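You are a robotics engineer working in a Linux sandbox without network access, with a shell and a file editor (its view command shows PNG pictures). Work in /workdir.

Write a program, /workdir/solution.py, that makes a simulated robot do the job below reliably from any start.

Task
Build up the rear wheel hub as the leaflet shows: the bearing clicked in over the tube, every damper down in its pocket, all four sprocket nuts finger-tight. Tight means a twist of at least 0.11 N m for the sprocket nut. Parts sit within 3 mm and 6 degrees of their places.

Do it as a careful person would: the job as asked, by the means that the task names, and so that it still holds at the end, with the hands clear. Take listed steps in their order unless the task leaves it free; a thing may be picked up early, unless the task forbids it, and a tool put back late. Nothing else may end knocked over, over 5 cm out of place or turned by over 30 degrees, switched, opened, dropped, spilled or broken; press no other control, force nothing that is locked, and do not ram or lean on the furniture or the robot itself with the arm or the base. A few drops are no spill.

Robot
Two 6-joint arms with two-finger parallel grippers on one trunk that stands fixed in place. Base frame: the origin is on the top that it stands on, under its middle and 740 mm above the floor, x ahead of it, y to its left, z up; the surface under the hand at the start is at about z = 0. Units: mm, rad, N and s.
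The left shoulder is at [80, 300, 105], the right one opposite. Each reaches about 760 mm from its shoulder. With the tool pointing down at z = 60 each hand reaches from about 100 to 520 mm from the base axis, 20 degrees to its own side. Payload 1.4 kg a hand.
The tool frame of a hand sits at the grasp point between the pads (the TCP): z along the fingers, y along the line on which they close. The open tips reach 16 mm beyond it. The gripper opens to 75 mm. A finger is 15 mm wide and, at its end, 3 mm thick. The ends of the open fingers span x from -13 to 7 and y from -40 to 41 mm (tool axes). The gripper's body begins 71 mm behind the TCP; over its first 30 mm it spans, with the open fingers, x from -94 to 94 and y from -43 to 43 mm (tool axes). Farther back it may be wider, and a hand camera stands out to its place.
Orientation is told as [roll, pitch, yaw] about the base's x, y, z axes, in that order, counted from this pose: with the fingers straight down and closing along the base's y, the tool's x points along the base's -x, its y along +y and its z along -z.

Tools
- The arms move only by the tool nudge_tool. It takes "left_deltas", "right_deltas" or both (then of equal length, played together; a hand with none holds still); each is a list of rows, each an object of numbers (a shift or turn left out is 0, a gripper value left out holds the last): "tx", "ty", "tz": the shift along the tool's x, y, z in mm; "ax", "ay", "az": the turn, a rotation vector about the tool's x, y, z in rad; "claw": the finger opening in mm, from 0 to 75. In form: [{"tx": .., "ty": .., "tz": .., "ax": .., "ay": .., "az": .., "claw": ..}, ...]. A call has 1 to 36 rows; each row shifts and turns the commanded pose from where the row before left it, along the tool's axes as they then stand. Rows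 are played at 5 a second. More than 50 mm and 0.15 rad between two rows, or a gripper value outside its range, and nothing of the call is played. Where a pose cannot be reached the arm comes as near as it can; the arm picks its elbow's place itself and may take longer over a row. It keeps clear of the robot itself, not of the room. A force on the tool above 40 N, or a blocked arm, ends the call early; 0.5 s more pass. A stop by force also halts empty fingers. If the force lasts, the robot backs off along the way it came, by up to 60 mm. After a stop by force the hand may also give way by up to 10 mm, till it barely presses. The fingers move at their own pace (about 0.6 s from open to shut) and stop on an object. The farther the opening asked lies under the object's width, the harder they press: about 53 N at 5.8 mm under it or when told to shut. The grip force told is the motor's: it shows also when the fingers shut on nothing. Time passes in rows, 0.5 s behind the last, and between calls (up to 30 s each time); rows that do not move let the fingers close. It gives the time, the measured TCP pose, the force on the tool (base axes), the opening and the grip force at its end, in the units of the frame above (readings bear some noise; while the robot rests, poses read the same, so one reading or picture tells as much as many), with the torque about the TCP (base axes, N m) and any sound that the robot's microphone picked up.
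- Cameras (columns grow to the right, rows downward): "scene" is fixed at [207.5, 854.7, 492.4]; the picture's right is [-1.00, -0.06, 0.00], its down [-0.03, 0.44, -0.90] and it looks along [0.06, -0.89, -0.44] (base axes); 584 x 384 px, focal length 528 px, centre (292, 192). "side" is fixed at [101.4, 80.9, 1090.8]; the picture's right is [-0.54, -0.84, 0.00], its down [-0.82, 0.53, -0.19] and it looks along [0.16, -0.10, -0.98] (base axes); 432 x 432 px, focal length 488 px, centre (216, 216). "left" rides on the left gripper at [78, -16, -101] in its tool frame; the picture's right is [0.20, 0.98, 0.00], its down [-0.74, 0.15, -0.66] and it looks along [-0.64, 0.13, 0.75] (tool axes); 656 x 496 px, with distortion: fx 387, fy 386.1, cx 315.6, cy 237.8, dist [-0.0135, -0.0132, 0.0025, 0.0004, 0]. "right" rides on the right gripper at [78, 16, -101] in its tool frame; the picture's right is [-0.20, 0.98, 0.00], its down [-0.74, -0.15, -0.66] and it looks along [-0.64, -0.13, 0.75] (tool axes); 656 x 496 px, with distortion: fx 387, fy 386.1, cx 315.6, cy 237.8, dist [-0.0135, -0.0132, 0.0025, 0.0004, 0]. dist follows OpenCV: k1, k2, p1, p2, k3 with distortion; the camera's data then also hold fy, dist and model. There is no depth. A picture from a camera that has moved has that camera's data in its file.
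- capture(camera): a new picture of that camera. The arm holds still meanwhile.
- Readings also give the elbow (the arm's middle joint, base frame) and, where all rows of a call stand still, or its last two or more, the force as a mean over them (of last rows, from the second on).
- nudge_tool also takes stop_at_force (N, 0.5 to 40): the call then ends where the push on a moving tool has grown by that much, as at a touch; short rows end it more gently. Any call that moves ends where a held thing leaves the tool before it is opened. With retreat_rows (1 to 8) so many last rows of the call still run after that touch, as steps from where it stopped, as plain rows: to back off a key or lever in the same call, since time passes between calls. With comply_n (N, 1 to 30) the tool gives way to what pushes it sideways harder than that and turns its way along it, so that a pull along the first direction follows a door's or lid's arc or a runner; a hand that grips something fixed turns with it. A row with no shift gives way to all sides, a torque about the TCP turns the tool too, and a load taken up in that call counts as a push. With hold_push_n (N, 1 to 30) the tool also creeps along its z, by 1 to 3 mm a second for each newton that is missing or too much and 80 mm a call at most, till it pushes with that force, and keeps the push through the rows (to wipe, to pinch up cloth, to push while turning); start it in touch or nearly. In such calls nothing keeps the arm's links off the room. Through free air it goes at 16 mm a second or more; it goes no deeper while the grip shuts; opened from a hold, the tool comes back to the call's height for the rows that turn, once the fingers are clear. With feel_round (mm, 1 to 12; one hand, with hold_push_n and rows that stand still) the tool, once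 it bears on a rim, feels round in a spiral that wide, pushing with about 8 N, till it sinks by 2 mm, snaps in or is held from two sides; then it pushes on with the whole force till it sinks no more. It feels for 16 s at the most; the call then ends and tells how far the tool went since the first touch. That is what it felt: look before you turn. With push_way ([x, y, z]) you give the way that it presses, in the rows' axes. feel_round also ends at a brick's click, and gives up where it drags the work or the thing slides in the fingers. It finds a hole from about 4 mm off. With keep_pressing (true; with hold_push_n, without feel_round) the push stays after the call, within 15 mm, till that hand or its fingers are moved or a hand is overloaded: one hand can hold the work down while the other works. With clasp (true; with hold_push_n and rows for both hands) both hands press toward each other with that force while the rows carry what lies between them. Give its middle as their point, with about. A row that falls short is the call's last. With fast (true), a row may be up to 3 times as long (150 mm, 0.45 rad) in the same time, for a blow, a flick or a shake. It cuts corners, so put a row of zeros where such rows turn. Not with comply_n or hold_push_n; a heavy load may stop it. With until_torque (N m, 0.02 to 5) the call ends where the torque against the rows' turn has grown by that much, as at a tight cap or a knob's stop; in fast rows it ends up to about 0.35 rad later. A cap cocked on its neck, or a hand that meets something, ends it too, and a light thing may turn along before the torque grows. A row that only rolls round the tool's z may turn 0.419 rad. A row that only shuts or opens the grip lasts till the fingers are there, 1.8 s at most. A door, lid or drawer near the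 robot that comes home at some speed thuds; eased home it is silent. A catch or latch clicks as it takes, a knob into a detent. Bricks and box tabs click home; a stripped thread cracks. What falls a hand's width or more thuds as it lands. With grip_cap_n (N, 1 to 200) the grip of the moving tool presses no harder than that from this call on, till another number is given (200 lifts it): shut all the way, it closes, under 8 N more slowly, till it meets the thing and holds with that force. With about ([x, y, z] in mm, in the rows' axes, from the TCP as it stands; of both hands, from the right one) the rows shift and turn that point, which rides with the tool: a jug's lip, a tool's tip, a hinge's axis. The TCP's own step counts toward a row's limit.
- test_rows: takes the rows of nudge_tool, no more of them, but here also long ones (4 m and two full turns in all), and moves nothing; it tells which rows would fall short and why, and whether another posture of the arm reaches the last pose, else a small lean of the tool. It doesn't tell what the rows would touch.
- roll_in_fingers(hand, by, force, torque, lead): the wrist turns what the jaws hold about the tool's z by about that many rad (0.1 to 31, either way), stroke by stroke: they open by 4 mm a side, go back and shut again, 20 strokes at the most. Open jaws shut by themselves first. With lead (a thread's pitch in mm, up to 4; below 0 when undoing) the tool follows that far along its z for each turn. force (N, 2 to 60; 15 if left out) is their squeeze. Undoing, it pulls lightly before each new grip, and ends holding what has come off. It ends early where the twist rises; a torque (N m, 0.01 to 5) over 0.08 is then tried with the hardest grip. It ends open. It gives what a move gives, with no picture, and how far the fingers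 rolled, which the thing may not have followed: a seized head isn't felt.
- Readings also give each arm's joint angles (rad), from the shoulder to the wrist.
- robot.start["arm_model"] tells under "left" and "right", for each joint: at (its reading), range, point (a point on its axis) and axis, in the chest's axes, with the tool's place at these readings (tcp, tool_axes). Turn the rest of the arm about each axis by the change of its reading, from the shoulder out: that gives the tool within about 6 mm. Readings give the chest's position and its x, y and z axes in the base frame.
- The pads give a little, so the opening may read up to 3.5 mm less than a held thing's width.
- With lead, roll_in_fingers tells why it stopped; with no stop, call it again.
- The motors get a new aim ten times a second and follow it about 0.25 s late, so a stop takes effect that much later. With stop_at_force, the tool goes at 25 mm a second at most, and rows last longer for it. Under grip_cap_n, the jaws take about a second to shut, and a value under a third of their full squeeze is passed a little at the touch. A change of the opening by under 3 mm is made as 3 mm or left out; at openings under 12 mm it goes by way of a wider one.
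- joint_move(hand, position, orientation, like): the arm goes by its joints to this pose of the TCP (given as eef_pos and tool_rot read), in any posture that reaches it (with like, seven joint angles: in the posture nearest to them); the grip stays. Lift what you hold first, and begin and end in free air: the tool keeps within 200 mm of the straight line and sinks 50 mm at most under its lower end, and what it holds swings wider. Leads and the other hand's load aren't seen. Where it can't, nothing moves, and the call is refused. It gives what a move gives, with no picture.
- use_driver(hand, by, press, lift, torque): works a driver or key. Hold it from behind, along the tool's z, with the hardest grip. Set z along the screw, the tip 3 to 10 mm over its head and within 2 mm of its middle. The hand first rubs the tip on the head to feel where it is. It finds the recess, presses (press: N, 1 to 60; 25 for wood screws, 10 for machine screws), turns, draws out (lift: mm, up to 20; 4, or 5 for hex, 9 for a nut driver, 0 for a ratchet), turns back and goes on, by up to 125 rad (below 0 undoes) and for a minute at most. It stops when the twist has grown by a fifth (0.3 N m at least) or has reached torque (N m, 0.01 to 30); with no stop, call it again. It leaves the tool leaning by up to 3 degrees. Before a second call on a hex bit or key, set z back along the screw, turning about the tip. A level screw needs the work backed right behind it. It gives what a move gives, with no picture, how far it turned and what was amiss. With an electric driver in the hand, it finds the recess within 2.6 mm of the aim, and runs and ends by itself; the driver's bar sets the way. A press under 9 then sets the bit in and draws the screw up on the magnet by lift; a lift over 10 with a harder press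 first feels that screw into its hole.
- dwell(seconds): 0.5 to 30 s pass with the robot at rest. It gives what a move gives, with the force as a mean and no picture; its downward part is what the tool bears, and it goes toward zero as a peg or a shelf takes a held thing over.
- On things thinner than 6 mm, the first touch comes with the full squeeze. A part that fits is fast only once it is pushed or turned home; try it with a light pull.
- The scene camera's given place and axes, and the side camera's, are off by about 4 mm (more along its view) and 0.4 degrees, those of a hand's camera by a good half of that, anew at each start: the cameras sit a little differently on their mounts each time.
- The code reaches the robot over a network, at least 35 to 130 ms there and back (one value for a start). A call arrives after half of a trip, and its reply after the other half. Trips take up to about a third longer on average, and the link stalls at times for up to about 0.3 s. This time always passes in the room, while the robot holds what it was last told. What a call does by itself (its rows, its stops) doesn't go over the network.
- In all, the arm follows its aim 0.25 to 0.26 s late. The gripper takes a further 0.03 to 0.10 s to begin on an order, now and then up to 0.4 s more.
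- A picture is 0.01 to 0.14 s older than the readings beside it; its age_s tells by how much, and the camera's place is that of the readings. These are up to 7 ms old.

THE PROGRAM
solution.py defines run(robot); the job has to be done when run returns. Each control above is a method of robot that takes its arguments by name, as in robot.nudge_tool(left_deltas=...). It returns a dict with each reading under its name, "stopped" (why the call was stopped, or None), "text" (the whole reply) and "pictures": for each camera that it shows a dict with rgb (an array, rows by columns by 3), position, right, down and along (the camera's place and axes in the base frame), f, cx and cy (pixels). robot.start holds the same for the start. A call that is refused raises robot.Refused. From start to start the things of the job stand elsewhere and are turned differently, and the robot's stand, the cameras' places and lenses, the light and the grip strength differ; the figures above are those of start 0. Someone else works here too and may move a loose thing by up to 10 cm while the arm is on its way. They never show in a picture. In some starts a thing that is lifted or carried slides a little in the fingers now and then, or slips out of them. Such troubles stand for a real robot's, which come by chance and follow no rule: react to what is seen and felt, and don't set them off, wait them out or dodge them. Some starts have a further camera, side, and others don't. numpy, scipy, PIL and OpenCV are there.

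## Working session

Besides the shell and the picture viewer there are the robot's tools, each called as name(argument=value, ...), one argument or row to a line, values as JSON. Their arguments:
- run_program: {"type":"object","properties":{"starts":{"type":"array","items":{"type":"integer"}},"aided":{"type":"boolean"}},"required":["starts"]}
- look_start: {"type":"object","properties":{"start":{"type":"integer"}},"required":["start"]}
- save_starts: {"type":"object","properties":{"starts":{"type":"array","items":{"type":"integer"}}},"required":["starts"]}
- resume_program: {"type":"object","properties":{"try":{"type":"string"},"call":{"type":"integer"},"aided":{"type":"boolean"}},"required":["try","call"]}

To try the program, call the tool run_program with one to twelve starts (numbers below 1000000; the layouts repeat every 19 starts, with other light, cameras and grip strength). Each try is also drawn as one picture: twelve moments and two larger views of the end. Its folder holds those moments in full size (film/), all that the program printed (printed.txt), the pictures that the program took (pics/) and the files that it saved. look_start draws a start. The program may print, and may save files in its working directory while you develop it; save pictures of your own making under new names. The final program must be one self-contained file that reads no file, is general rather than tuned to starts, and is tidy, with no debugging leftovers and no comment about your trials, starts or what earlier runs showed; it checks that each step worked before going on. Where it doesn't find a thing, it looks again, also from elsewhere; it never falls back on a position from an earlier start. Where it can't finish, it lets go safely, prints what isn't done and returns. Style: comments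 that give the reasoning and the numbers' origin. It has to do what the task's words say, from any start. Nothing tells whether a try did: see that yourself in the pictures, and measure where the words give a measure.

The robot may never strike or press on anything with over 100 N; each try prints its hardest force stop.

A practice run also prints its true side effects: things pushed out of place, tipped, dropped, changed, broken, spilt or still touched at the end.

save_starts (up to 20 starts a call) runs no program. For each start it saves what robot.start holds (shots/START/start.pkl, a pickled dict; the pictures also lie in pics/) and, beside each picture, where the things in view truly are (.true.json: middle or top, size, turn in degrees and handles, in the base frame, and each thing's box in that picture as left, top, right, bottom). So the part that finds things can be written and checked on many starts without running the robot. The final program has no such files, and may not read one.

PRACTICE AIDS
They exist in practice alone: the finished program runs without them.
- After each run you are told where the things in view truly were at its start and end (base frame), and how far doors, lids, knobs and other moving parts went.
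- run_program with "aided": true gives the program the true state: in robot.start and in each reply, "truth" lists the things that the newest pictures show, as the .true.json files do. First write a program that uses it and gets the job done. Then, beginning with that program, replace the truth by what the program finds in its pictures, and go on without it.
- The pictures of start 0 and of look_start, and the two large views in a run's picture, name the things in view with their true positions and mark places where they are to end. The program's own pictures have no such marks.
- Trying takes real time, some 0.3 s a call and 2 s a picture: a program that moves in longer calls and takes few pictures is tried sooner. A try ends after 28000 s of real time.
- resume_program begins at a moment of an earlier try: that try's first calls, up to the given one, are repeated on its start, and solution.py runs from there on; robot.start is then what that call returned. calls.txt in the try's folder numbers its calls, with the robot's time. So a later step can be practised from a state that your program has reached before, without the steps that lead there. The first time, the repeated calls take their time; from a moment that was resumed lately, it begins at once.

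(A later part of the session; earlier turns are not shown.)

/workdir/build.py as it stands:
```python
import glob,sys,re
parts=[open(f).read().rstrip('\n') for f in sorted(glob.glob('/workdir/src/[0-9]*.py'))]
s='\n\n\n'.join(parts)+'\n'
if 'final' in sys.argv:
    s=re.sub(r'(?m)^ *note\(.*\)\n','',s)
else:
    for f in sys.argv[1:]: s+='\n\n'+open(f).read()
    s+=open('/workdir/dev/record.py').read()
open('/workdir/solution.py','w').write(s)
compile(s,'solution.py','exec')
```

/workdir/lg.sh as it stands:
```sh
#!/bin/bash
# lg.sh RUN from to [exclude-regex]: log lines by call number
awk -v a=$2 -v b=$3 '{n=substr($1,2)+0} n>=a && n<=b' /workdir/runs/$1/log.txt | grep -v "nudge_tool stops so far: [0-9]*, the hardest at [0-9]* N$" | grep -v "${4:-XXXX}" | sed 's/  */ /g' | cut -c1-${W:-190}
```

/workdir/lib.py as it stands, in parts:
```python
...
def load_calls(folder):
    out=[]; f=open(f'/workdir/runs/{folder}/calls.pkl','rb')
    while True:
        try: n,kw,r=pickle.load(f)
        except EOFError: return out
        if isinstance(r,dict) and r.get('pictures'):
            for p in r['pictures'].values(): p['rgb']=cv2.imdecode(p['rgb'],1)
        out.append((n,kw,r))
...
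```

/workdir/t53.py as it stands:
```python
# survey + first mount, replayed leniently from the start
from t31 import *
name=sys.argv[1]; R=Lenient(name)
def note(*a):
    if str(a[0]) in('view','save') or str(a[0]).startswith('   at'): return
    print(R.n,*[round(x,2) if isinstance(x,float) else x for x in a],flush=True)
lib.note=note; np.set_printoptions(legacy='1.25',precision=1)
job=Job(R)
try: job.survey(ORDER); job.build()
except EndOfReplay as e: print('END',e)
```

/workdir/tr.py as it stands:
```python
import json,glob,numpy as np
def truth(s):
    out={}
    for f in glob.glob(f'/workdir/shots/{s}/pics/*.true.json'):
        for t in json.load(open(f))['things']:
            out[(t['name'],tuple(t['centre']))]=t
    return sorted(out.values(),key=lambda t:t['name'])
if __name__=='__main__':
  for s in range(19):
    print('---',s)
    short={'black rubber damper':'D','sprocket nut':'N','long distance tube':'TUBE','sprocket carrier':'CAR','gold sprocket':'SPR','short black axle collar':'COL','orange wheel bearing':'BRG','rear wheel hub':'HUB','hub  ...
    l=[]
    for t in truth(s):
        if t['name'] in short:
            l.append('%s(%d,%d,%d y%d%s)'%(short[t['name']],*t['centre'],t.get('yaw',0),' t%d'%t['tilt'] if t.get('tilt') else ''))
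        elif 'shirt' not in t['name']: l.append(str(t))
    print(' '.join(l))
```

```bash
cd /workdir && (timeout 400 python3 t53.py 044_start223 > v/r1.txt 2>&1 & timeout 400 python3 t31.py 044_start221 left5 left4 left3 left2 > v/r2.txt 2>&1; wait); tail -5 v/r1.txt | cut -c1-170; grep -c . v/r1.txt; grep -a "pulled\|END\|Error\|PLAN\|TROUBLE" v/r1.txt v/r2.txt | cut -c1-150; grep -a "pulled" runs/044_start221/log.txt
```

```text
616   base wheel 0.7 96 [ 0.   0.  -0.2 -0.1 -0.4  1.4]
618   press 4.3 4.72 [-0.9, -4.3, 15.1] False
619   press 7.3 7.3 [-2.6, -3.2, 18.7] False
620   base wheel 0.74 103 [0.4 0.5 0.2 0.3 0.8 0.6]
620   felt 0.44 left 4
443
v/r1.txt:32 PLAN tube [174. -64.  22.] 0 left lean -8 cost 1.88 True [ 0.  0. 78.]
v/r1.txt:69 PLAN bearing [ 190. -167.   14.] 23 right lean 8 cost 3.28 True [ 0.  0. 72.]
v/r1.txt:101 PLAN damper [ 275. -308.   23.] 0 right lean 0 cost 2.32 True [ -0. -38.  80.]
v/r1.txt:132 PLAN damper [ 434. -287.   23.] 0 right lean -8 cost 2.39 True [-38.   0.  80.]
v/r1.txt:162 PLAN damper [ 378. -133.   23.] 0 right lean -8 cost 3.25 True [38.  0. 80.]
v/r1.txt:196 PLAN damper [455. -12.  22.] 0 right lean -16 cost 4.02 False [150.  60.  10.]
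v/r1.txt:215 PLAN damper [150.  60.  10.] 0 left lean 0 cost 2.17 True [ 0. 38. 80.]
v/r1.txt:249 PLAN carrier [282. 214.  33.] 0 left lean -8 cost 1.84 True [ 0.  0. 89.]
v/r1.txt:271 PLAN sprocket [398. 322.  29.] 0 left lean -8 cost 2.79 True [ 0.  0. 44.]
v/r1.txt:301 PLAN nut [247. -66.  17.] 0 left lean 0 cost 3.28 True [-32.  32.  48.]
v/r1.txt:326    pulled 0.05 lag -2.72
v/r1.txt:364 PLAN nut [ 320. -315.   18.] 0 right lean -4 cost 4.1 True [-32. -32.  48.]
v/r1.txt:380 PLAN nut [150.   0.   6.] 0 left lean -4 cost 4.09 True [-32. -32.  48.]
v/r1.txt:403    pulled 0.26 lag -0.8
v/r1.txt:445 PLAN nut [476. 108.  18.] 0 left lean -8 cost 5.71 True [32. 32. 48.]
v/r1.txt:472    pulled 0.1 lag -2.71
v/r1.txt:514 PLAN nut [ 463. -142.   19.] 0 right lean -16 cost 7.02 True [ 32. -32.  48.]
v/r1.txt:537    pulled 0.02 lag -3.61
v/r1.txt:588 PLAN collar [ 211. -220.   25.] 0 right lean 8 cost 2.77 True [ 0.  0. 47.]
v/r2.txt:307 PLAN nut [459. 160.  18.] 0 left lean 0 cost 2.83 True [-32.  32.  48.]
v/r2.txt:328    pulled 0.19 lag -1.96
v/r2.txt:366 PLAN nut [476. -47.  19.] 0 right lean -16 cost 7.07 True [-32. -32.  48.]
v/r2.txt:388    pulled 0.2 lag -4.28
v/r2.txt:420 TROUBLE stopped in row 2 (right hand): the force on the tool passed its limit at 40 N (the readings are from after the stop); the command
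v/r2.txt:END 420
v/r2.txt:448 PLAN nut [ 507. -318.    6.] 0 right lean -20 cost 9.21 True [ 32. -32.  48.]
v/r2.txt:473    pulled 0.18 lag -1.9
v/r2.txt:END 499
[328 823s]    pulled 0.35 lag -1.96
[388 1127s]    pulled 0.76 lag -4.28
[473 1528s]    pulled 4.41 lag -1.9
```

```bash
cd /workdir && W=230 ./lg.sh 044_start221 388 432 "at \[\|test_rows\|base "; python3 - <<'EOF'
from ds import *
C=load_calls('044_start221')
for n in range(412,424):
    name,kw,r=C[n]
    if name=='nudge_tool':
        rows=kw.get('right_deltas') or kw.get('left_deltas')
        print(n,len(rows),{k:v for k,v in kw.items() if 'deltas' not in k},r['right_eef_pos'],r['right_contact_force'],r['right_ft_torque'],r['right_gripper_width'],r['right_joint angles'])
        if n in(419,420):
            for row in rows: print('    ',{k:round(v,2) for k,v in row.items()})
EOF
```

```text
[388 1127s] pulled 0.76 lag -4.28
[391 1135s] nut depth 4.95 guess 5.41 0.75 0.8 23.8 0.01
[393 1149s] stroke 123 42 True 13.9 0.05
[394 1150s] nut depth 5.92 guess 5.53 0.78 0.86 13.9 0.05
[396 1168s] stroke 165 0 True 12.2 0.05
[397 1169s] nut depth 6.52 guess 6.5 0.74 0.84 12.2 0.05
[399 1185s] stroke 168 3 True 12.5 0.08
[400 1187s] nut depth 7.13 guess 7.11 0.71 0.85 12.5 0.08
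[402 1206s] stroke 171 0 True 12.5 -0.01
[403 1208s] nut depth 7.83 guess 7.73 0.74 0.87 12.5 -0.01
[405 1227s] stroke 171 0 True 12.5 0.01
[406 1228s] nut depth 8.57 guess 8.43 0.63 0.84 12.5 0.01
[408 1243s] stroke 171 0 True 12.5 0.07
[409 1245s] nut depth 8.97 guess 9.17 0.73 0.88 12.5 0.07
[411 1263s] stroke 171 0 True 12.5 0.05
[412 1265s] nut depth 9.6 guess 9.56 0.72 0.87 12.5 0.05
[414 1282s] stroke 171 0 True 12.5 0.03
[415 1284s] nut depth 10.11 guess 10.2 0.72 0.85 12.5 0.03
[417 1303s] stroke 171 0 True 12.5 0.0
[418 1305s] nut depth 10.9 guess 10.71 0.7 0.88 12.5 0.0
[420 1319s] > nudge_tool stopped in row 2 (right hand): the force on the tool passed its limit at 40 N (the readings are from after the stop); the commanded pose is now the measured one
[420 1319s] TROUBLE stopped in row 2 (right hand): the force on the tool passed its limit at 40 N (the readings are from after the stop); the commanded pose is now the measured one
[427 1332s] nut depth 10.01 guess 10.9 0.75 0.84 26.1 -0.05
[432 1337s] nut depth 10.13 guess 10.01 0.66 0.78 26.1 -0.02
413 12 {'fast': True} [287.4, 18.4, 119.6] [2.1, 3.1, 4.3] [-0.06, -0.02, 0.0] 12.5 [0.934, 0.522, 0.0, 1.164, 1.494, 1.272, -1.536]
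414 9 {'fast': True, 'until_torque': 0.3} [285.5, 17.1, 119.1] [-2.4, -6.7, 0.5] [0.1, -0.03, 0.03] 12.5 [0.963, 0.517, 0.0, 1.173, 1.482, 1.854, 1.475]
416 12 {'fast': True} [287.7, 18.1, 119.1] [-0.7, -1.7, 0.1] [-0.02, -0.02, -0.01] 12.5 [0.934, 0.518, 0.0, 1.171, 1.487, 1.276, -1.534]
417 9 {'fast': True, 'until_torque': 0.3} [284.2, 17.4, 118.6] [-0.7, -1.8, -0.1] [-0.03, -0.04, 0.0] 12.5 [0.967, 0.515, 0.0, 1.18, 1.478, 1.85, 1.477]
419 12 {'fast': True} [288.2, 17.9, 116.8] [-2.4, -3.1, 0.0] [0.04, -0.09, -0.01] 14.9 [0.932, 0.52, 0.0, 1.176, 1.48, 1.274, -1.532]
     {'tx': 0.0, 'ty': 0.0, 'tz': -0.0, 'ax': 0.0, 'ay': 0.0, 'az': 0.0, 'claw': 23.0}
     {'tx': -0.9, 'ty': -0.47, 'tz': 0.8, 'ax': -0.1, 'ay': -0.0, 'az': -0.36}
     {'tx': -1.02, 'ty': -0.61, 'tz': 0.72, 'ax': -0.1, 'ay': -0.0, 'az': -0.36}
     {'tx': -1.07, 'ty': -0.68, 'tz': 0.57, 'ax': -0.1, 'ay': -0.0, 'az': -0.36}
     {'tx': -1.08, 'ty': -0.73, 'tz': 0.37, 'ax': -0.1, 'ay': -0.0, 'az': -0.36}
     {'tx': -1.06, 'ty': -0.73, 'tz': 0.17, 'ax': -0.1, 'ay': -0.0, 'az': -0.36}
     {'tx': -1.06, 'ty': -0.69, 'tz': -0.01, 'ax': -0.1, 'ay': -0.0, 'az': -0.36}
     {'tx': -1.1, 'ty': -0.64, 'tz': -0.15, 'ax': -0.1, 'ay': -0.0, 'az': -0.36}
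     {'tx': -1.16, 'ty': -0.63, 'tz': -0.22, 'ax': -0.1, 'ay': -0.0, 'az': -0.36}
     {'tx': 0.0, 'ty': 0.0, 'tz': 0.0, 'ax': 0.0, 'ay': 0.0, 'az': 0.0}
     {'tx': 0.0, 'ty': 0.0, 'tz': 0.0, 'ax': 0.0, 'ay': 0.0, 'az': 0.0}
     {'tx': 0.0, 'ty': 0.0, 'tz': 0.0, 'ax': 0.0, 'ay': 0.0, 'az': 0.0, 'claw': 10.5}
420 9 {'fast': True, 'until_torque': 0.3} [287.8, 18.0, 117.7] [-0.2, -0.7, 0.3] [-0.09, -0.02, 0.0] 12.5 [0.932, 0.518, 0.0, 1.178, 1.48, 1.272, -1.532]
     {'tx': 0.9, 'ty': 0.96, 'tz': 0.37, 'ax': 0.1, 'ay': 0.0, 'az': 0.36}
     {'tx': 0.83, 'ty': 0.96, 'tz': 0.3, 'ax': 0.1, 'ay': 0.0, 'az': 0.36}
     {'tx': 0.77, 'ty': 1.01, 'tz': 0.17, 'ax': 0.1, 'ay': 0.0, 'az': 0.36}
     {'tx': 0.75, 'ty': 1.07, 'tz': -0.01, 'ax': 0.1, 'ay': 0.0, 'az': 0.36}
     {'tx': 0.76, 'ty': 1.09, 'tz': -0.21, 'ax': 0.1, 'ay': 0.0, 'az': 0.36}
     {'tx': 0.77, 'ty': 1.06, 'tz': -0.41, 'ax': 0.1, 'ay': 0.0, 'az': 0.36}
     {'tx': 0.74, 'ty': 1.0, 'tz': -0.57, 'ax': 0.1, 'ay': 0.0, 'az': 0.36}
     {'tx': 0.66, 'ty': 0.97, 'tz': -0.67, 'ax': 0.1, 'ay': 0.0, 'az': 0.36}
     {'tx': 0.0, 'ty': 0.0, 'tz': 0.0, 'ax': 0.0, 'ay': 0.0, 'az': 0.0}
421 2 {} [288.2, 18.9, 118.2] [-0.1, 0.0, 0.9] [0.01, -0.02, -0.01] 22.4 [0.932, 0.52, 0.0, 1.173, 1.482, 1.272, -1.532]
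422 4 {} [287.8, 16.5, 143.1] [0.1, 0.8, -1.1] [0.04, 0.05, 0.01] 22.4 [0.929, 0.475, 0.0, 1.14, 1.513, 1.271, -1.536]
```

```bash
cd /workdir && python3 build.py && cp -r src src_045 && df -h /workdir | tail -1
```

```text
/dev/vda        252G   13G   69G  16% /
```

run_program(
  starts=[240,246,236,228,229,230,231,235,237,241,243,245],
)

```text
start 240: the program ran to its end; ended at 1162 s after 692 calls; force stops 0; side effects: none; picture: runs/045_start240/film.png
truly, at the start (base frame, mm): long distance tube middle [152.0, -115.0, 22.0], turned -136.0 degrees; black rubber damper middle [317.0, -168.0, 22.0], turned -14.0 degrees; black rubber damper middle [460.0, 46.0, 22.0], turned -80.0 degrees; black rubber damper middle [469.0, -240.0, 22.0], turned 174.0 degrees; black rubber damper middle [383.0, -287.0, 22.0], turned 79.0 degrees; sprocket carrier middle [280.0, 220.0, 33.0], turned -90.0 degrees; gold sprocket middle [392.0, 332.0, 29.0], turned -90.0 degrees; short black axle collar middle [244.0, -273.0, 24.0], turned 79.0 degrees; orange wheel bearing middle [199.0, -140.0, 12.0], turned -90.0 degrees; sprocket nut middle [474.0, -59.0, 19.0], turned 161.0 degrees; sprocket nut middle [462.0, 148.0, 19.0], turned 62.0 degrees; sprocket nut middle [198.0, 30.0, 7.0], turned -113.0 degrees; sprocket nut middle [499.0, -330.0, 7.0], turned 105.0 degrees; rear wheel hub middle [315.0, 60.0, 49.0], turned -90.0 degrees; hub parts board middle [350.0, 60.0, 13.0], turned -90.0 degrees; hub leaflet middle [620.0, 44.0, 133.0], turned -91.0 degrees
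truly, at the end (base frame, mm): long distance tube middle [314.0, 61.0, 48.0], turned -106.0 degrees; black rubber damper middle [312.0, 22.0, 72.0], turned -91.0 degrees; black rubber damper middle [275.0, 62.0, 72.0], turned 179.0 degrees; black rubber damper middle [313.0, 100.0, 72.0], turned 89.0 degrees; black rubber damper middle [353.0, 61.0, 72.0], turned 0.0 degrees; sprocket carrier middle [312.0, 63.0, 89.0], turned 179.0 degrees; gold sprocket middle [313.0, 62.0, 94.0], turned 179.0 degrees; short black axle collar middle [313.0, 63.0, 103.0], turned 169.0 degrees; orange wheel bearing middle [314.0, 61.0, 76.0], turned 179.0 degrees; sprocket nut middle [344.0, 30.0, 103.0], turned -162.0 degrees; sprocket nut middle [281.0, 95.0, 103.0], turned 50.0 degrees; sprocket nut middle [345.0, 94.0, 103.0], turned -31.0 degrees; sprocket nut middle [280.0, 31.0, 103.0], turned -151.0 degrees; rear wheel hub middle [314.0, 61.0, 49.0], turned -91.0 degrees; orange shop t-shirt middle [408.0, 633.0, 44.0], its own corners (two of the hem, then the upper outer ends) [[400.0, 727.0, 3.0], [426.0, 623.0, 2.0], [279.0, 714.0, 12.0], [467.0, 702.0, 1.0]], the middle of its top edge [376.0, 523.0, 5.0], 12% lying open; hub parts board middle [350.0, 60.0, 13.0], turned -90.0 degrees
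nut: stopped in row 4 (right hand): the held thing left the tool; the commanded pose is now the measured one
nut: the nut wasn't between the fingers

start 246: the program did not end by itself; ended at 47 s after 32 calls; force stops 0; side effects: none; picture: runs/045_start246/film.png
truly, at the start (base frame, mm): long distance tube middle [179.0, 89.0, 22.0], turned -57.0 degrees; black rubber damper middle [498.0, 6.0, 19.0], turned -19.0 degrees; black rubber damper middle [373.0, -153.0, 22.0], turned -163.0 degrees; black rubber damper middle [270.0, -319.0, 18.0], turned 113.0 degrees; black rubber damper middle [475.0, -202.0, 22.0], turned -57.0 degrees; sprocket carrier middle [280.0, 220.0, 33.0], turned -90.0 degrees; gold sprocket middle [392.0, 332.0, 29.0], turned -90.0 degrees; short black axle collar middle [186.0, -231.0, 11.0], turned 90.0 degrees; orange wheel bearing middle [143.0, -27.0, 6.0], turned 71.0 degrees; sprocket nut middle [460.0, -94.0, 19.0], turned -4.0 degrees; sprocket nut middle [381.0, -82.0, 19.0], turned -72.0 degrees; sprocket nut middle [231.0, -146.0, 19.0], turned -27.0 degrees; sprocket nut middle [442.0, -332.0, 7.0], turned 88.0 degrees; rear wheel hub middle [315.0, 60.0, 49.0], turned -90.0 degrees; hub parts board middle [350.0, 60.0, 13.0], turned -90.0 degrees; hub leaflet middle [625.0, 60.0, 133.0], turned -90.0 degrees
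truly, at the end (base frame, mm): long distance tube middle [179.0, 89.0, 22.0], turned -57.0 degrees; black rubber damper middle [498.0, 6.0, 19.0], turned -19.0 degrees; black rubber damper middle [373.0, -153.0, 22.0], turned -163.0 degrees; black rubber damper middle [270.0, -319.0, 18.0], turned 113.0 degrees; black rubber damper middle [475.0, -202.0, 22.0], turned -57.0 degrees; sprocket carrier middle [280.0, 220.0, 33.0], turned -90.0 degrees; gold sprocket middle [392.0, 332.0, 29.0], turned -90.0 degrees; short black axle collar middle [186.0, -231.0, 11.0], turned 90.0 degrees; orange wheel bearing middle [143.0, -27.0, 6.0], turned 71.0 degrees; sprocket nut middle [460.0, -94.0, 19.0], turned -4.0 degrees; sprocket nut middle [381.0, -82.0, 19.0], turned -72.0 degrees; sprocket nut middle [231.0, -146.0, 19.0], turned -27.0 degrees; sprocket nut middle [442.0, -332.0, 7.0], turned 88.0 degrees; rear wheel hub middle [315.0, 60.0, 49.0], turned -90.0 degrees; orange shop t-shirt middle [408.0, 633.0, 44.0], its own corners (two of the hem, then the upper outer ends) [[400.0, 727.0, 3.0], [426.0, 623.0, 2.0], [279.0, 714.0, 12.0], [467.0, 702.0, 1.0]], the middle of its top edge [376.0, 523.0, 5.0], 12% lying open; hub parts board middle [350.0, 60.0, 13.0], turned -90.0 degrees

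start 236: the program ran to its end; ended at 844 s after 522 calls; force stops 0; side effects: none; picture: runs/045_start236/film.png
truly, at the start (base frame, mm): long distance tube middle [137.0, -184.0, 22.0], turned 159.0 degrees; black rubber damper middle [316.0, -225.0, 22.0], turned 2.0 degrees; black rubber damper middle [428.0, -89.0, 22.0], turned -22.0 degrees; black rubber damper middle [415.0, -374.0, 22.0], turned 29.0 degrees; black rubber damper middle [234.0, -415.0, 21.0], turned 3.0 degrees; sprocket carrier middle [230.0, 120.0, 33.0], turned -90.0 degrees; gold sprocket middle [342.0, 232.0, 29.0], turned -90.0 degrees; short black axle collar middle [142.0, -328.0, 12.0], turned 116.0 degrees; orange wheel bearing middle [221.0, -172.0, 18.0], turned 138.0 degrees; sprocket nut middle [353.0, 119.0, 19.0], turned -137.0 degrees; sprocket nut middle [386.0, 16.0, 19.0], turned 94.0 degrees; sprocket nut middle [133.0, -64.0, 7.0], turned 45.0 degrees; sprocket nut middle [287.0, -386.0, 19.0], turned 4.0 degrees; orange shop t-shirt middle [358.0, 533.0, 44.0], its own corners (two of the hem, then the upper outer ends) [[350.0, 627.0, 3.0], [376.0, 523.0, 2.0], [229.0, 614.0, 12.0], [417.0, 602.0, 1.0]], the middle of its top edge [326.0, 423.0, 5.0], 12% lying open; rear wheel hub middle [265.0, -40.0, 49.0], turned -90.0 degrees; hub parts board middle [300.0, -40.0, 13.0], turned -90.0 degrees
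truly, at the end (base frame, mm): long distance tube middle [264.0, -39.0, 48.0], turned -152.0 degrees; black rubber damper middle [263.0, -78.0, 72.0], turned -91.0 degrees; black rubber damper middle [304.0, -38.0, 72.0], turned 0.0 degrees; black rubber damper middle [226.0, -37.0, 72.0], turned 179.0 degrees; black rubber damper middle [264.0, 0.0, 72.0], turned 90.0 degrees; sprocket carrier middle [263.0, -38.0, 89.0], turned -91.0 degrees; gold sprocket middle [263.0, -37.0, 94.0], turned -92.0 degrees; short black axle collar middle [142.0, -328.0, 12.0], turned 116.0 degrees; orange wheel bearing middle [265.0, -39.0, 76.0], turned 153.0 degrees; sprocket nut middle [232.0, -5.0, 103.0], turned 145.0 degrees; sprocket nut middle [212.0, 103.0, 20.0], turned 177.0 degrees; sprocket nut middle [294.0, -70.0, 103.0], turned 68.0 degrees; sprocket nut middle [231.0, -69.0, 103.0], turned 145.0 degrees; rear wheel hub middle [265.0, -39.0, 49.0], turned -91.0 degrees; hub parts board middle [300.0, -40.0, 13.0], turned -90.0 degrees; hub leaflet middle [575.0, -40.0, 133.0], turned -90.0 degrees
tube: the tube has tipped in the fingers
nut: the nut isn't where it was
nut: the left hand can't get there
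nut: the left hand can't get there
nut: the left hand can't get there
nut: the left hand can't get there
nut: the left hand can't get there
nut: the left hand can't get there
nut: the left hand can't get there
nut: the left hand can't get there
nut: the left hand can't get there
nut: the left hand can't get there
nut: the left hand can't get there
nut: the left hand can't get there
nut: the left hand can't get there
nut: the left hand can't get there
                                                                  ^^^^^^^^^^^^^^^^^^^^^^^^^^^^^^
RuntimeError: watchdog

start 228: the program ran to its end; ended at 1131 s after 661 calls; force stops 0; side effects: none; picture: runs/045_start228/film.png
truly, at the start (base frame, mm): long distance tube middle [217.0, 50.0, 34.0], turned -81.0 degrees; black rubber damper middle [478.0, -142.0, 22.0], turned 29.0 degrees; black rubber damper middle [449.0, 37.0, 22.0], turned -144.0 degrees; black rubber damper middle [339.0, -272.0, 22.0], turned -81.0 degrees; black rubber damper middle [435.0, -333.0, 22.0], turned 110.0 degrees; sprocket carrier middle [280.0, 170.0, 33.0], turned -90.0 degrees; gold sprocket middle [392.0, 282.0, 29.0], turned -90.0 degrees; short black axle collar middle [263.0, -274.0, 24.0], turned -95.0 degrees; orange wheel bearing middle [149.0, 13.0, 6.0], turned -129.0 degrees; sprocket nut middle [390.0, -129.0, 19.0], turned 40.0 degrees; sprocket nut middle [439.0, -205.0, 19.0], turned 172.0 degrees; sprocket nut middle [197.0, -106.0, 7.0], turned -58.0 degrees; sprocket nut middle [242.0, -336.0, 19.0], turned 88.0 degrees; orange shop t-shirt middle [408.0, 583.0, 44.0], its own corners (two of the hem, then the upper outer ends) [[400.0, 677.0, 3.0], [426.0, 573.0, 2.0],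 [279.0, 664.0, 12.0], [467.0, 652.0, 1.0]], the middle of its top edge [376.0, 473.0, 5.0], 12% lying open; rear wheel hub middle [315.0, 10.0, 49.0], turned -90.0 degrees; hub parts board middle [350.0, 10.0, 13.0], turned -90.0 degrees
truly, at the end (base frame, mm): long distance tube middle [314.0, 10.0, 48.0], turned 99.0 degrees; black rubber damper middle [314.0, -29.0, 72.0], turned -91.0 degrees; black rubber damper middle [276.0, 12.0, 72.0], turned 178.0 degrees; sprocket carrier middle [315.0, 10.0, 89.0], turned 178.0 degrees; gold sprocket middle [315.0, 10.0, 94.0], turned -92.0 degrees; short black axle collar middle [315.0, 11.0, 103.0], turned 127.0 degrees; orange wheel bearing middle [315.0, 10.0, 76.0], turned -115.0 degrees; sprocket nut middle [282.0, -20.0, 103.0], turned 137.0 degrees; sprocket nut middle [345.0, -23.0, 103.0], turned -166.0 degrees; sprocket nut middle [284.0, 44.0, 103.0], turned -57.0 degrees; sprocket nut middle [348.0, 41.0, 103.0], turned 142.0 degrees; orange shop t-shirt middle [408.0, 583.0, 44.0], its own corners (two of the hem, then the upper outer ends) [[400.0, 677.0, 3.0], [426.0, 573.0, 2.0], [279.0, 664.0, 12.0], [467.0, 652.0, 1.0]], the middle of its top edge [376.0, 473.0, 5.0], 12% lying open; rear wheel hub middle [315.0, 10.0, 49.0], turned -91.0 degrees; hub parts board middle [350.0, 10.0, 13.0], turned -90.0 degrees
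tube: stopped in row 5 (right hand): the held thing left the tool; the commanded pose is now the measured one
nut: the fingers have missed the nut

start 229: the program ran to its end; ended at 1077 s after 620 calls; force stops 0; side effects: none; picture: runs/045_start229/film.png
truly, at the start (base frame, mm): long distance tube middle [185.0, -19.0, 22.0], turned -82.0 degrees; black rubber damper middle [463.0, 2.0, 22.0], turned 144.0 degrees; black rubber damper middle [430.0, -95.0, 22.0], turned -2.0 degrees; black rubber damper middle [328.0, -197.0, 22.0], turned 109.0 degrees; black rubber damper middle [256.0, -323.0, 17.0], turned -67.0 degrees; sprocket carrier middle [280.0, 220.0, 33.0], turned -90.0 degrees; gold sprocket middle [392.0, 332.0, 29.0], turned -90.0 degrees; short black axle collar middle [180.0, -202.0, 12.0], turned 69.0 degrees; orange wheel bearing middle [148.0, -94.0, 6.0], turned -161.0 degrees; sprocket nut middle [319.0, -135.0, 19.0], turned 179.0 degrees; sprocket nut middle [377.0, -51.0, 19.0], turned -150.0 degrees; sprocket nut middle [203.0, 97.0, 7.0], turned -133.0 degrees; sprocket nut middle [417.0, -330.0, 7.0], turned -48.0 degrees; rear wheel hub middle [315.0, 60.0, 49.0], turned -90.0 degrees; hub parts board middle [350.0, 60.0, 13.0], turned -90.0 degrees; orange shop t-shirt middle [408.0, 633.0, 44.0], its own corners (two of the hem, then the upper outer ends) [[400.0, 727.0, 3.0], [426.0, 623.0, 2.0], [279.0, 714.0, 12.0], [467.0, 702.0, 1.0]], the middle of its top edge [376.0, 523.0, 5.0], 12% lying open
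truly, at the end (base frame, mm): long distance tube middle [314.0, 61.0, 48.0], turned -53.0 degrees; black rubber damper middle [316.0, 99.0, 72.0], turned 89.0 degrees; black rubber damper middle [276.0, 62.0, 72.0], turned 179.0 degrees; black rubber damper middle [313.0, 21.0, 72.0], turned -92.0 degrees; black rubber damper middle [354.0, 59.0, 72.0], turned -2.0 degrees; sprocket carrier middle [315.0, 60.0, 89.0], turned 177.0 degrees; gold sprocket middle [315.0, 60.0, 94.0], turned 177.0 degrees; short black axle collar middle [315.0, 61.0, 103.0], turned 96.0 degrees; orange wheel bearing middle [315.0, 60.0, 76.0], turned 111.0 degrees; sprocket nut middle [282.0, 30.0, 103.0], turned -90.0 degrees; sprocket nut middle [285.0, 94.0, 103.0], turned 47.0 degrees; sprocket nut middle [348.0, 91.0, 103.0], turned 113.0 degrees; sprocket nut middle [345.0, 27.0, 103.0], turned 21.0 degrees; rear wheel hub middle [315.0, 60.0, 49.0], turned -91.0 degrees; orange shop t-shirt middle [408.0, 633.0, 44.0], its own corners (two of the hem, then the upper outer ends) [[400.0, 727.0, 3.0], [426.0, 623.0, 2.0], [279.0, 714.0, 12.0], [467.0, 702.0, 1.0]], the middle of its top edge [376.0, 523.0, 5.0], 12% lying open; hub parts board middle [350.0, 60.0, 13.0], turned -90.0 degrees

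start 230: the program ran to its end; ended at 1010 s after 580 calls; force stops 0; side effects: none; picture: runs/045_start230/film.png
truly, at the start (base frame, mm): long distance tube middle [158.0, 65.0, 22.0], turned -9.0 degrees; black rubber damper middle [431.0, -15.0, 22.0], turned 162.0 degrees; black rubber damper middle [448.0, -117.0, 22.0], turned -152.0 degrees; black rubber damper middle [445.0, -228.0, 22.0], turned 149.0 degrees; black rubber damper middle [307.0, -295.0, 22.0], turned -122.0 degrees; sprocket carrier middle [280.0, 220.0, 33.0], turned -90.0 degrees; gold sprocket middle [392.0, 332.0, 29.0], turned -90.0 degrees; short black axle collar middle [223.0, -241.0, 24.0], turned -22.0 degrees; orange wheel bearing middle [127.0, -122.0, 6.0], turned -49.0 degrees; sprocket nut middle [323.0, -109.0, 19.0], turned 165.0 degrees; sprocket nut middle [422.0, 146.0, 19.0], turned 130.0 degrees; sprocket nut middle [119.0, -3.0, 7.0], turned -15.0 degrees; sprocket nut middle [299.0, -231.0, 19.0], turned 25.0 degrees; rear wheel hub middle [315.0, 60.0, 49.0], turned -90.0 degrees; hub parts board middle [350.0, 60.0, 13.0], turned -90.0 degrees; hub leaflet middle [628.0, 82.0, 133.0], turned -90.0 degrees
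truly, at the end (base frame, mm): long distance tube middle [315.0, 60.0, 48.0], turned 21.0 degrees; black rubber damper middle [316.0, 99.0, 72.0], turned 89.0 degrees; black rubber damper middle [354.0, 59.0, 72.0], turned -1.0 degrees; black rubber damper middle [276.0, 60.0, 72.0], turned 179.0 degrees; black rubber damper middle [314.0, 21.0, 72.0], turned -91.0 degrees; sprocket carrier middle [315.0, 60.0, 89.0], turned 178.0 degrees; gold sprocket middle [316.0, 59.0, 94.0], turned 178.0 degrees; short black axle collar middle [316.0, 60.0, 103.0], turned 51.0 degrees; orange wheel bearing middle [315.0, 60.0, 76.0], turned -155.0 degrees; sprocket nut middle [348.0, 90.0, 103.0], turned -142.0 degrees; sprocket nut middle [282.0, 29.0, 103.0], turned -29.0 degrees; sprocket nut middle [285.0, 93.0, 103.0], turned 111.0 degrees; sprocket nut middle [346.0, 27.0, 103.0], turned 89.0 degrees; rear wheel hub middle [315.0, 60.0, 49.0], turned -90.0 degrees; orange shop t-shirt middle [408.0, 633.0, 44.0], its own corners (two of the hem, then the upper outer ends) [[400.0, 727.0, 3.0], [426.0, 623.0, 2.0], [279.0, 714.0, 12.0], [467.0, 702.0, 1.0]], the middle of its top edge [376.0, 523.0, 5.0], 12% lying open; hub parts board middle [350.0, 60.0, 13.0], turned -90.0 degrees

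start 231: the program ran to its end; ended at 1090 s after 619 calls; force stops 0; side effects: none; picture: runs/045_start231/film.png
truly, at the start (base frame, mm): long distance tube middle [260.0, -179.0, 34.0], turned 53.0 degrees; black rubber damper middle [395.0, -152.0, 22.0], turned 80.0 degrees; black rubber damper middle [452.0, 125.0, 22.0], turned -143.0 degrees; black rubber damper middle [312.0, -286.0, 22.0], turned 34.0 degrees; black rubber damper middle [411.0, -238.0, 22.0], turned -152.0 degrees; sprocket carrier middle [280.0, 220.0, 33.0], turned -90.0 degrees; gold sprocket middle [392.0, 332.0, 29.0], turned -90.0 degrees; short black axle collar middle [232.0, -274.0, 24.0], turned 103.0 degrees; orange wheel bearing middle [196.0, -139.0, 6.0], turned 105.0 degrees; sprocket nut middle [291.0, -117.0, 19.0], turned 6.0 degrees; sprocket nut middle [415.0, 14.0, 19.0], turned -169.0 degrees; sprocket nut middle [124.0, -184.0, 7.0], turned -138.0 degrees; sprocket nut middle [477.0, -292.0, 19.0], turned -113.0 degrees; rear wheel hub middle [315.0, 60.0, 49.0], turned -90.0 degrees; hub parts board middle [350.0, 60.0, 13.0], turned -90.0 degrees; hub leaflet middle [622.0, -48.0, 133.0], turned -91.0 degrees
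truly, at the end (base frame, mm): long distance tube middle [315.0, 60.0, 48.0], turned 106.0 degrees; black rubber damper middle [315.0, 99.0, 72.0], turned 88.0 degrees; black rubber damper middle [275.0, 61.0, 72.0], turned 178.0 degrees; black rubber damper middle [313.0, 21.0, 72.0], turned -91.0 degrees; black rubber damper middle [354.0, 59.0, 72.0], turned -1.0 degrees; sprocket carrier middle [314.0, 59.0, 89.0], turned 178.0 degrees; gold sprocket middle [313.0, 59.0, 94.0], turned 179.0 degrees; short black axle collar middle [314.0, 59.0, 103.0], turned -169.0 degrees; orange wheel bearing middle [315.0, 60.0, 76.0], turned -166.0 degrees; sprocket nut middle [283.0, 92.0, 103.0], turned 100.0 degrees; sprocket nut middle [281.0, 29.0, 103.0], turned -137.0 degrees; sprocket nut middle [345.0, 27.0, 103.0], turned 78.0 degrees; sprocket nut middle [346.0, 90.0, 103.0], turned 115.0 degrees; rear wheel hub middle [315.0, 60.0, 49.0], turned -91.0 degrees; hub parts board middle [350.0, 60.0, 13.0], turned -90.0 degrees; orange shop t-shirt middle [408.0, 633.0, 44.0], its own corners (two of the hem, then the upper outer ends) [[400.0, 727.0, 3.0], [426.0, 623.0, 2.0], [279.0, 714.0, 12.0], [467.0, 702.0, 1.0]], the middle of its top edge [376.0, 523.0, 5.0], 12% lying open

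start 235: the program ran to its end; ended at 1108 s after 645 calls; force stops 0; side effects: none; picture: runs/045_start235/film.png
truly, at the start (base frame, mm): long distance tube middle [185.0, -161.0, 9.0], turned 90.0 degrees; black rubber damper middle [461.0, 5.0, 22.0], turned -55.0 degrees; black rubber damper middle [299.0, -205.0, 22.0], turned 12.0 degrees; black rubber damper middle [480.0, -290.0, 22.0], turned 121.0 degrees; black rubber damper middle [308.0, -335.0, 22.0], turned 169.0 degrees; sprocket carrier middle [280.0, 170.0, 33.0], turned -90.0 degrees; gold sprocket middle [392.0, 282.0, 29.0], turned -90.0 degrees; short black axle collar middle [204.0, -261.0, 12.0], turned 142.0 degrees; orange wheel bearing middle [198.0, -20.0, 12.0], turned 81.0 degrees; sprocket nut middle [305.0, -137.0, 19.0], turned 170.0 degrees; sprocket nut middle [422.0, -69.0, 19.0], turned -31.0 degrees; sprocket nut middle [103.0, -39.0, 7.0], turned 161.0 degrees; sprocket nut middle [350.0, -256.0, 19.0], turned -70.0 degrees; orange shop t-shirt middle [408.0, 583.0, 44.0], its own corners (two of the hem, then the upper outer ends) [[400.0, 677.0, 3.0], [426.0, 573.0, 2.0], [279.0, 664.0, 12.0], [467.0, 652.0, 1.0]], the middle of its top edge [376.0, 473.0, 5.0], 12% lying open; rear wheel hub middle [315.0, 10.0, 49.0], turned -90.0 degrees; hub parts board middle [350.0, 10.0, 13.0], turned -90.0 degrees
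truly, at the end (base frame, mm): long distance tube middle [314.0, 10.0, 48.0], turned 105.0 degrees; black rubber damper middle [354.0, 9.0, 72.0], turned -1.0 degrees; black rubber damper middle [313.0, -29.0, 72.0], turned -91.0 degrees; black rubber damper middle [313.0, 49.0, 72.0], turned 90.0 degrees; black rubber damper middle [275.0, 11.0, 72.0], turned 179.0 degrees; sprocket carrier middle [313.0, 10.0, 89.0], turned 179.0 degrees; gold sprocket middle [314.0, 10.0, 94.0], turned -91.0 degrees; short black axle collar middle [313.0, 10.0, 103.0], turned 112.0 degrees; orange wheel bearing middle [314.0, 10.0, 76.0], turned 125.0 degrees; sprocket nut middle [344.0, -23.0, 103.0], turned -79.0 degrees; sprocket nut middle [346.0, 41.0, 103.0], turned 25.0 degrees; sprocket nut middle [282.0, 42.0, 103.0], turned -68.0 degrees; sprocket nut middle [281.0, -21.0, 103.0], turned -3.0 degrees; orange shop t-shirt middle [408.0, 583.0, 44.0], its own corners (two of the hem, then the upper outer ends) [[400.0, 677.0, 3.0], [426.0, 573.0, 2.0], [279.0, 664.0, 12.0], [467.0, 652.0, 1.0]], the middle of its top edge [376.0, 473.0, 5.0], 12% lying open; rear wheel hub middle [314.0, 10.0, 49.0], turned -90.0 degrees; hub parts board middle [350.0, 10.0, 13.0], turned -90.0 degrees
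tube: the right hand bears on something
nut: the nut lies otherwise than it seemed

start 237: the program ran to its end; ended at 1297 s after 734 calls; force stops 0; side effects: none; picture: runs/045_start237/film.png
truly, at the start (base frame, mm): long distance tube middle [342.0, -222.0, 34.0], turned -73.0 degrees; black rubber damper middle [462.0, -95.0, 22.0], turned -50.0 degrees; black rubber damper middle [412.0, -186.0, 22.0], turned 90.0 degrees; black rubber damper middle [412.0, -252.0, 22.0], turned -90.0 degrees; black rubber damper middle [359.0, -350.0, 22.0], turned 92.0 degrees; sprocket carrier middle [280.0, 170.0, 33.0], turned -90.0 degrees; gold sprocket middle [392.0, 282.0, 29.0], turned -90.0 degrees; short black axle collar middle [273.0, -279.0, 24.0], turned -73.0 degrees; orange wheel bearing middle [223.0, -101.0, 18.0], turned 140.0 degrees; sprocket nut middle [474.0, 32.0, 19.0], turned 71.0 degrees; sprocket nut middle [481.0, 105.0, 19.0], turned 149.0 degrees; sprocket nut middle [115.0, -198.0, 7.0], turned -15.0 degrees; sprocket nut middle [487.0, -384.0, 7.0], turned -42.0 degrees; orange shop t-shirt middle [408.0, 583.0, 44.0], its own corners (two of the hem, then the upper outer ends) [[400.0, 677.0, 3.0], [426.0, 573.0, 2.0], [279.0, 664.0, 12.0], [467.0, 652.0, 1.0]], the middle of its top edge [376.0, 473.0, 5.0], 12% lying open; rear wheel hub middle [315.0, 10.0, 49.0], turned -90.0 degrees; hub parts board middle [350.0, 10.0, 13.0], turned -90.0 degrees
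truly, at the end (base frame, mm): long distance tube middle [316.0, 10.0, 48.0], turned -42.0 degrees; black rubber damper middle [355.0, 11.0, 72.0], turned 0.0 degrees; black rubber damper middle [317.0, 49.0, 72.0], turned 89.0 degrees; black rubber damper middle [316.0, -29.0, 72.0], turned -91.0 degrees; black rubber damper middle [277.0, 12.0, 72.0], turned 179.0 degrees; sprocket carrier middle [317.0, 11.0, 89.0], turned 179.0 degrees; gold sprocket middle [317.0, 11.0, 94.0], turned -91.0 degrees; short black axle collar middle [317.0, 12.0, 103.0], turned 2.0 degrees; orange wheel bearing middle [316.0, 10.0, 76.0], turned -170.0 degrees; sprocket nut middle [350.0, 42.0, 103.0], turned 143.0 degrees; sprocket nut middle [286.0, 44.0, 103.0], turned -17.0 degrees; sprocket nut middle [348.0, -21.0, 103.0], turned -29.0 degrees; sprocket nut middle [284.0, -20.0, 103.0], turned 131.0 degrees; orange shop t-shirt middle [408.0, 583.0, 44.0], its own corners (two of the hem, then the upper outer ends) [[400.0, 677.0, 3.0], [426.0, 573.0, 2.0], [279.0, 664.0, 12.0], [467.0, 652.0, 1.0]], the middle of its top edge [376.0, 473.0, 5.0], 12% lying open; rear wheel hub middle [316.0, 10.0, 49.0], turned -90.0 degrees; hub parts board middle [350.0, 10.0, 13.0], turned -90.0 degrees
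bearing: the bearing isn't where it was
nut: the nut lies awkwardly

start 241: the program did not end by itself; ended at 50 s after 32 calls; force stops 0; side effects: none; picture: runs/045_start241/film.png
truly, at the start (base frame, mm): long distance tube middle [179.0, 98.0, 22.0], turned -96.0 degrees; black rubber damper middle [480.0, -66.0, 22.0], turned 179.0 degrees; black rubber damper middle [412.0, -136.0, 22.0], turned 90.0 degrees; black rubber damper middle [385.0, -214.0, 22.0], turned -173.0 degrees; black rubber damper middle [453.0, -331.0, 17.0], turned -147.0 degrees; sprocket carrier middle [280.0, 220.0, 33.0], turned -90.0 degrees; gold sprocket middle [392.0, 332.0, 29.0], turned -90.0 degrees; short black axle collar middle [280.0, -252.0, 24.0], turned 178.0 degrees; orange wheel bearing middle [129.0, -28.0, 6.0], turned -112.0 degrees; sprocket nut middle [412.0, 72.0, 19.0], turned 174.0 degrees; sprocket nut middle [201.0, 45.0, 7.0], turned 111.0 degrees; sprocket nut middle [439.0, -265.0, 19.0], turned 62.0 degrees; rear wheel hub middle [315.0, 60.0, 49.0], turned -90.0 degrees; hub parts board middle [350.0, 60.0, 13.0], turned -90.0 degrees; hub leaflet middle [625.0, 60.0, 133.0], turned -90.0 degrees; orange shop t-shirt middle [408.0, 633.0, 44.0], its own corners (two of the hem, then the upper outer ends) [[400.0, 727.0, 3.0], [426.0, 623.0, 2.0], [279.0, 714.0, 12.0], [467.0, 702.0, 1.0]], the middle of its top edge [376.0, 523.0, 5.0], 12% lying open
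truly, at the end (base frame, mm): long distance tube middle [179.0, 98.0, 22.0], turned -96.0 degrees; black rubber damper middle [480.0, -66.0, 22.0], turned 179.0 degrees; black rubber damper middle [412.0, -136.0, 22.0], turned 90.0 degrees; black rubber damper middle [385.0, -214.0, 22.0], turned -173.0 degrees; black rubber damper middle [453.0, -331.0, 17.0], turned -147.0 degrees; sprocket carrier middle [280.0, 220.0, 33.0], turned -90.0 degrees; gold sprocket middle [392.0, 332.0, 29.0], turned -90.0 degrees; short black axle collar middle [280.0, -252.0, 24.0], turned 178.0 degrees; orange wheel bearing middle [129.0, -28.0, 6.0], turned -112.0 degrees; sprocket nut middle [500.0, 26.0, 7.0], turned -75.0 degrees; sprocket nut middle [412.0, 72.0, 19.0], turned 174.0 degrees; sprocket nut middle [201.0, 45.0, 7.0], turned 111.0 degrees; sprocket nut middle [439.0, -265.0, 19.0], turned 62.0 degrees; rear wheel hub middle [315.0, 60.0, 49.0], turned -90.0 degrees; orange shop t-shirt middle [408.0, 633.0, 44.0], its own corners (two of the hem, then the upper outer ends) [[400.0, 727.0, 3.0], [426.0, 623.0, 2.0], [279.0, 714.0, 12.0], [467.0, 702.0, 1.0]], the middle of its top edge [376.0, 523.0, 5.0], 12% lying open; hub parts board middle [350.0, 60.0, 13.0], turned -90.0 degrees

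start 243: the program ran to its end; ended at 1081 s after 629 calls; force stops 0; side effects: none; picture: runs/045_start243/film.png
truly, at the start (base frame, mm): long distance tube middle [218.0, -106.0, 34.0], turned 20.0 degrees; black rubber damper middle [434.0, -2.0, 22.0], turned -149.0 degrees; black rubber damper middle [412.0, -236.0, 22.0], turned 90.0 degrees; black rubber damper middle [505.0, -356.0, 16.0], turned -32.0 degrees; black rubber damper middle [274.0, -430.0, 17.0], turned 149.0 degrees; sprocket carrier middle [280.0, 120.0, 33.0], turned -90.0 degrees; gold sprocket middle [392.0, 232.0, 29.0], turned -90.0 degrees; short black axle collar middle [184.0, -348.0, 12.0], turned 111.0 degrees; orange wheel bearing middle [137.0, -48.0, 6.0], turned 50.0 degrees; sprocket nut middle [471.0, -110.0, 19.0], turned 117.0 degrees; sprocket nut middle [309.0, -221.0, 19.0], turned 93.0 degrees; sprocket nut middle [236.0, -194.0, 19.0], turned 23.0 degrees; sprocket nut middle [292.0, -355.0, 19.0], turned -68.0 degrees; orange shop t-shirt middle [408.0, 533.0, 44.0], its own corners (two of the hem, then the upper outer ends) [[400.0, 627.0, 3.0], [426.0, 523.0, 2.0], [279.0, 614.0, 12.0], [467.0, 602.0, 1.0]], the middle of its top edge [376.0, 423.0, 5.0], 12% lying open; rear wheel hub middle [315.0, -40.0, 49.0], turned -90.0 degrees; hub parts board middle [350.0, -40.0, 13.0], turned -90.0 degrees
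truly, at the end (base frame, mm): long distance tube middle [315.0, -38.0, 48.0], turned 37.0 degrees; black rubber damper middle [317.0, 0.0, 72.0], turned 90.0 degrees; black rubber damper middle [276.0, -37.0, 72.0], turned 179.0 degrees; black rubber damper middle [354.0, -39.0, 72.0], turned -2.0 degrees; black rubber damper middle [315.0, -78.0, 72.0], turned -91.0 degrees; sprocket carrier middle [316.0, -38.0, 89.0], turned 178.0 degrees; gold sprocket middle [316.0, -38.0, 94.0], turned -92.0 degrees; short black axle collar middle [316.0, -38.0, 103.0], turned -57.0 degrees; orange wheel bearing middle [315.0, -39.0, 76.0], turned -44.0 degrees; sprocket nut middle [346.0, -71.0, 103.0], turned -172.0 degrees; sprocket nut middle [285.0, -5.0, 103.0], turned -164.0 degrees; sprocket nut middle [283.0, -69.0, 103.0], turned 73.0 degrees; orange shop t-shirt middle [408.0, 533.0, 44.0], its own corners (two of the hem, then the upper outer ends) [[400.0, 627.0, 3.0], [426.0, 523.0, 2.0], [279.0, 614.0, 12.0], [467.0, 602.0, 1.0]], the middle of its top edge [376.0, 423.0, 5.0], 12% lying open; rear wheel hub middle [315.0, -39.0, 49.0], turned -90.0 degrees; hub parts board middle [350.0, -40.0, 13.0], turned -90.0 degrees
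bearing: stopped in row 7 (right hand): the held thing left the tool; the commanded pose is now the measured one
collar: stopped in row 5 (right hand): the held thing left the tool; the commanded pose is now the measured one
collar: stopped in row 7 (right hand): the held thing left the tool; the commanded pose is now the measured one

start 245: the program ran to its end; ended at 1079 s after 631 calls; force stops 0; side effects: none; picture: runs/045_start245/film.png
truly, at the start (base frame, mm): long distance tube middle [176.0, 36.0, 22.0], turned 174.0 degrees; black rubber damper middle [402.0, -154.0, 22.0], turned -111.0 degrees; black rubber damper middle [359.0, -327.0, 15.0], turned 89.0 degrees; black rubber damper middle [268.0, -286.0, 22.0], turned -95.0 degrees; sprocket carrier middle [280.0, 220.0, 33.0], turned -90.0 degrees; gold sprocket middle [392.0, 332.0, 29.0], turned -90.0 degrees; short black axle collar middle [170.0, -223.0, 12.0], turned 178.0 degrees; orange wheel bearing middle [169.0, 95.0, 6.0], turned -136.0 degrees; sprocket nut middle [483.0, -108.0, 19.0], turned 170.0 degrees; sprocket nut middle [499.0, -157.0, 7.0], turned -162.0 degrees; sprocket nut middle [183.0, -112.0, 7.0], turned -29.0 degrees; sprocket nut middle [377.0, -283.0, 19.0], turned -22.0 degrees; hub parts board middle [350.0, 60.0, 13.0], turned -90.0 degrees; rear wheel hub middle [315.0, 60.0, 49.0], turned -90.0 degrees; hub leaflet middle [625.0, 60.0, 133.0], turned -90.0 degrees; orange shop t-shirt middle [408.0, 633.0, 44.0], its own corners (two of the hem, then the upper outer ends) [[400.0, 727.0, 3.0], [426.0, 623.0, 2.0], [279.0, 714.0, 12.0], [467.0, 702.0, 1.0]], the middle of its top edge [376.0, 523.0, 5.0], 12% lying open
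truly, at the end (base frame, mm): long distance tube middle [314.0, 60.0, 48.0], turned -150.0 degrees; black rubber damper middle [164.0, 124.0, 10.0], turned 104.0 degrees; black rubber damper middle [402.0, -154.0, 22.0], turned -111.0 degrees; black rubber damper middle [359.0, -328.0, 12.0], turned 90.0 degrees; black rubber damper middle [268.0, -286.0, 22.0], turned -95.0 degrees; sprocket carrier middle [279.0, 220.0, 33.0], turned -90.0 degrees; gold sprocket middle [391.0, 332.0, 29.0], turned -90.0 degrees; short black axle collar middle [170.0, -223.0, 12.0], turned 178.0 degrees; orange wheel bearing middle [313.0, 59.0, 76.0], turned -131.0 degrees; sprocket nut middle [482.0, -108.0, 19.0], turned 170.0 degrees; sprocket nut middle [499.0, -157.0, 7.0], turned -162.0 degrees; sprocket nut middle [183.0, -112.0, 7.0], turned -29.0 degrees; sprocket nut middle [377.0, -283.0, 19.0], turned -22.0 degrees; rear wheel hub middle [313.0, 59.0, 49.0], turned -89.0 degrees; hub parts board middle [349.0, 60.0, 13.0], turned -90.0 degrees; orange shop t-shirt middle [408.0, 633.0, 44.0], its own corners (two of the hem, then the upper outer ends) [[400.0, 727.0, 3.0], [426.0, 623.0, 2.0], [279.0, 714.0, 12.0], [467.0, 702.0, 1.0]], the middle of its top edge [376.0, 523.0, 5.0], 12% lying open
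damper: the damper doesn't go in
damper: the damper doesn't go in
damper: the damper doesn't go in
damper: the damper doesn't go in
damper: the damper doesn't go in
damper: the damper doesn't go in
damper: the damper doesn't go in
damper: the damper doesn't go in
damper: the damper doesn't go in
damper: the damper doesn't go in
damper: the damper doesn't go in
damper: the damper doesn't go in
stopped: the damper won't get into its place. Not done: damper, damper, damper, damper, carrier, sprocket, nut, nut, nut, nut, collar.
```

```bash
cd /workdir; for s in 246 241; do ls runs/045_start$s | head; cat runs/045_start$s/printed.txt | tail -5; tail -5 runs/045_start$s/log.txt | cut -c1-250; tail -3 runs/045_start$s/calls.txt; done; dmesg 2>/dev/null | tail -8; free -m
```

```text
calls.pkl
calls.txt
film
film.png
log.txt
pics
printed.txt
solution.py
[17 68s] fingers 0.76
[32 119s] fingers 0.81
30 44.0 s nudge_tool
31 44.0 s capture
32 47.4 s nudge_tool
calls.pkl
calls.txt
film
film.png
log.txt
pics
printed.txt
solution.py
[17 70s] fingers 0.8
[32 124s] fingers 0.8
30 46.6 s nudge_tool
31 46.8 s capture
32 50.2 s nudge_tool
               total        used        free      shared  buff/cache   available
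Mem:            3984         388        3254          13         592        3596
Swap:              0           0           0
```

```bash
cd /workdir && grep -a -n "TROUBLE" runs/045_start236/log.txt | head -5 | cut -c1-150; grep -a -n "TROUBLE" runs/045_start245/log.txt | head -3 | cut -c1-150
```

```text
35:[52 492s] TROUBLE the tube has tipped in the fingers
368:[474 2902s] TROUBLE the nut isn't where it was
380:[496 2976s] TROUBLE the left hand can't get there
382:[498 2977s] TROUBLE the left hand can't get there
384:[500 2978s] TROUBLE the left hand can't get there
134:[144 964s] TROUBLE the damper doesn't go in
189:[183 1197s] TROUBLE the damper doesn't go in
244:[222 1454s] TROUBLE the damper doesn't go in
```

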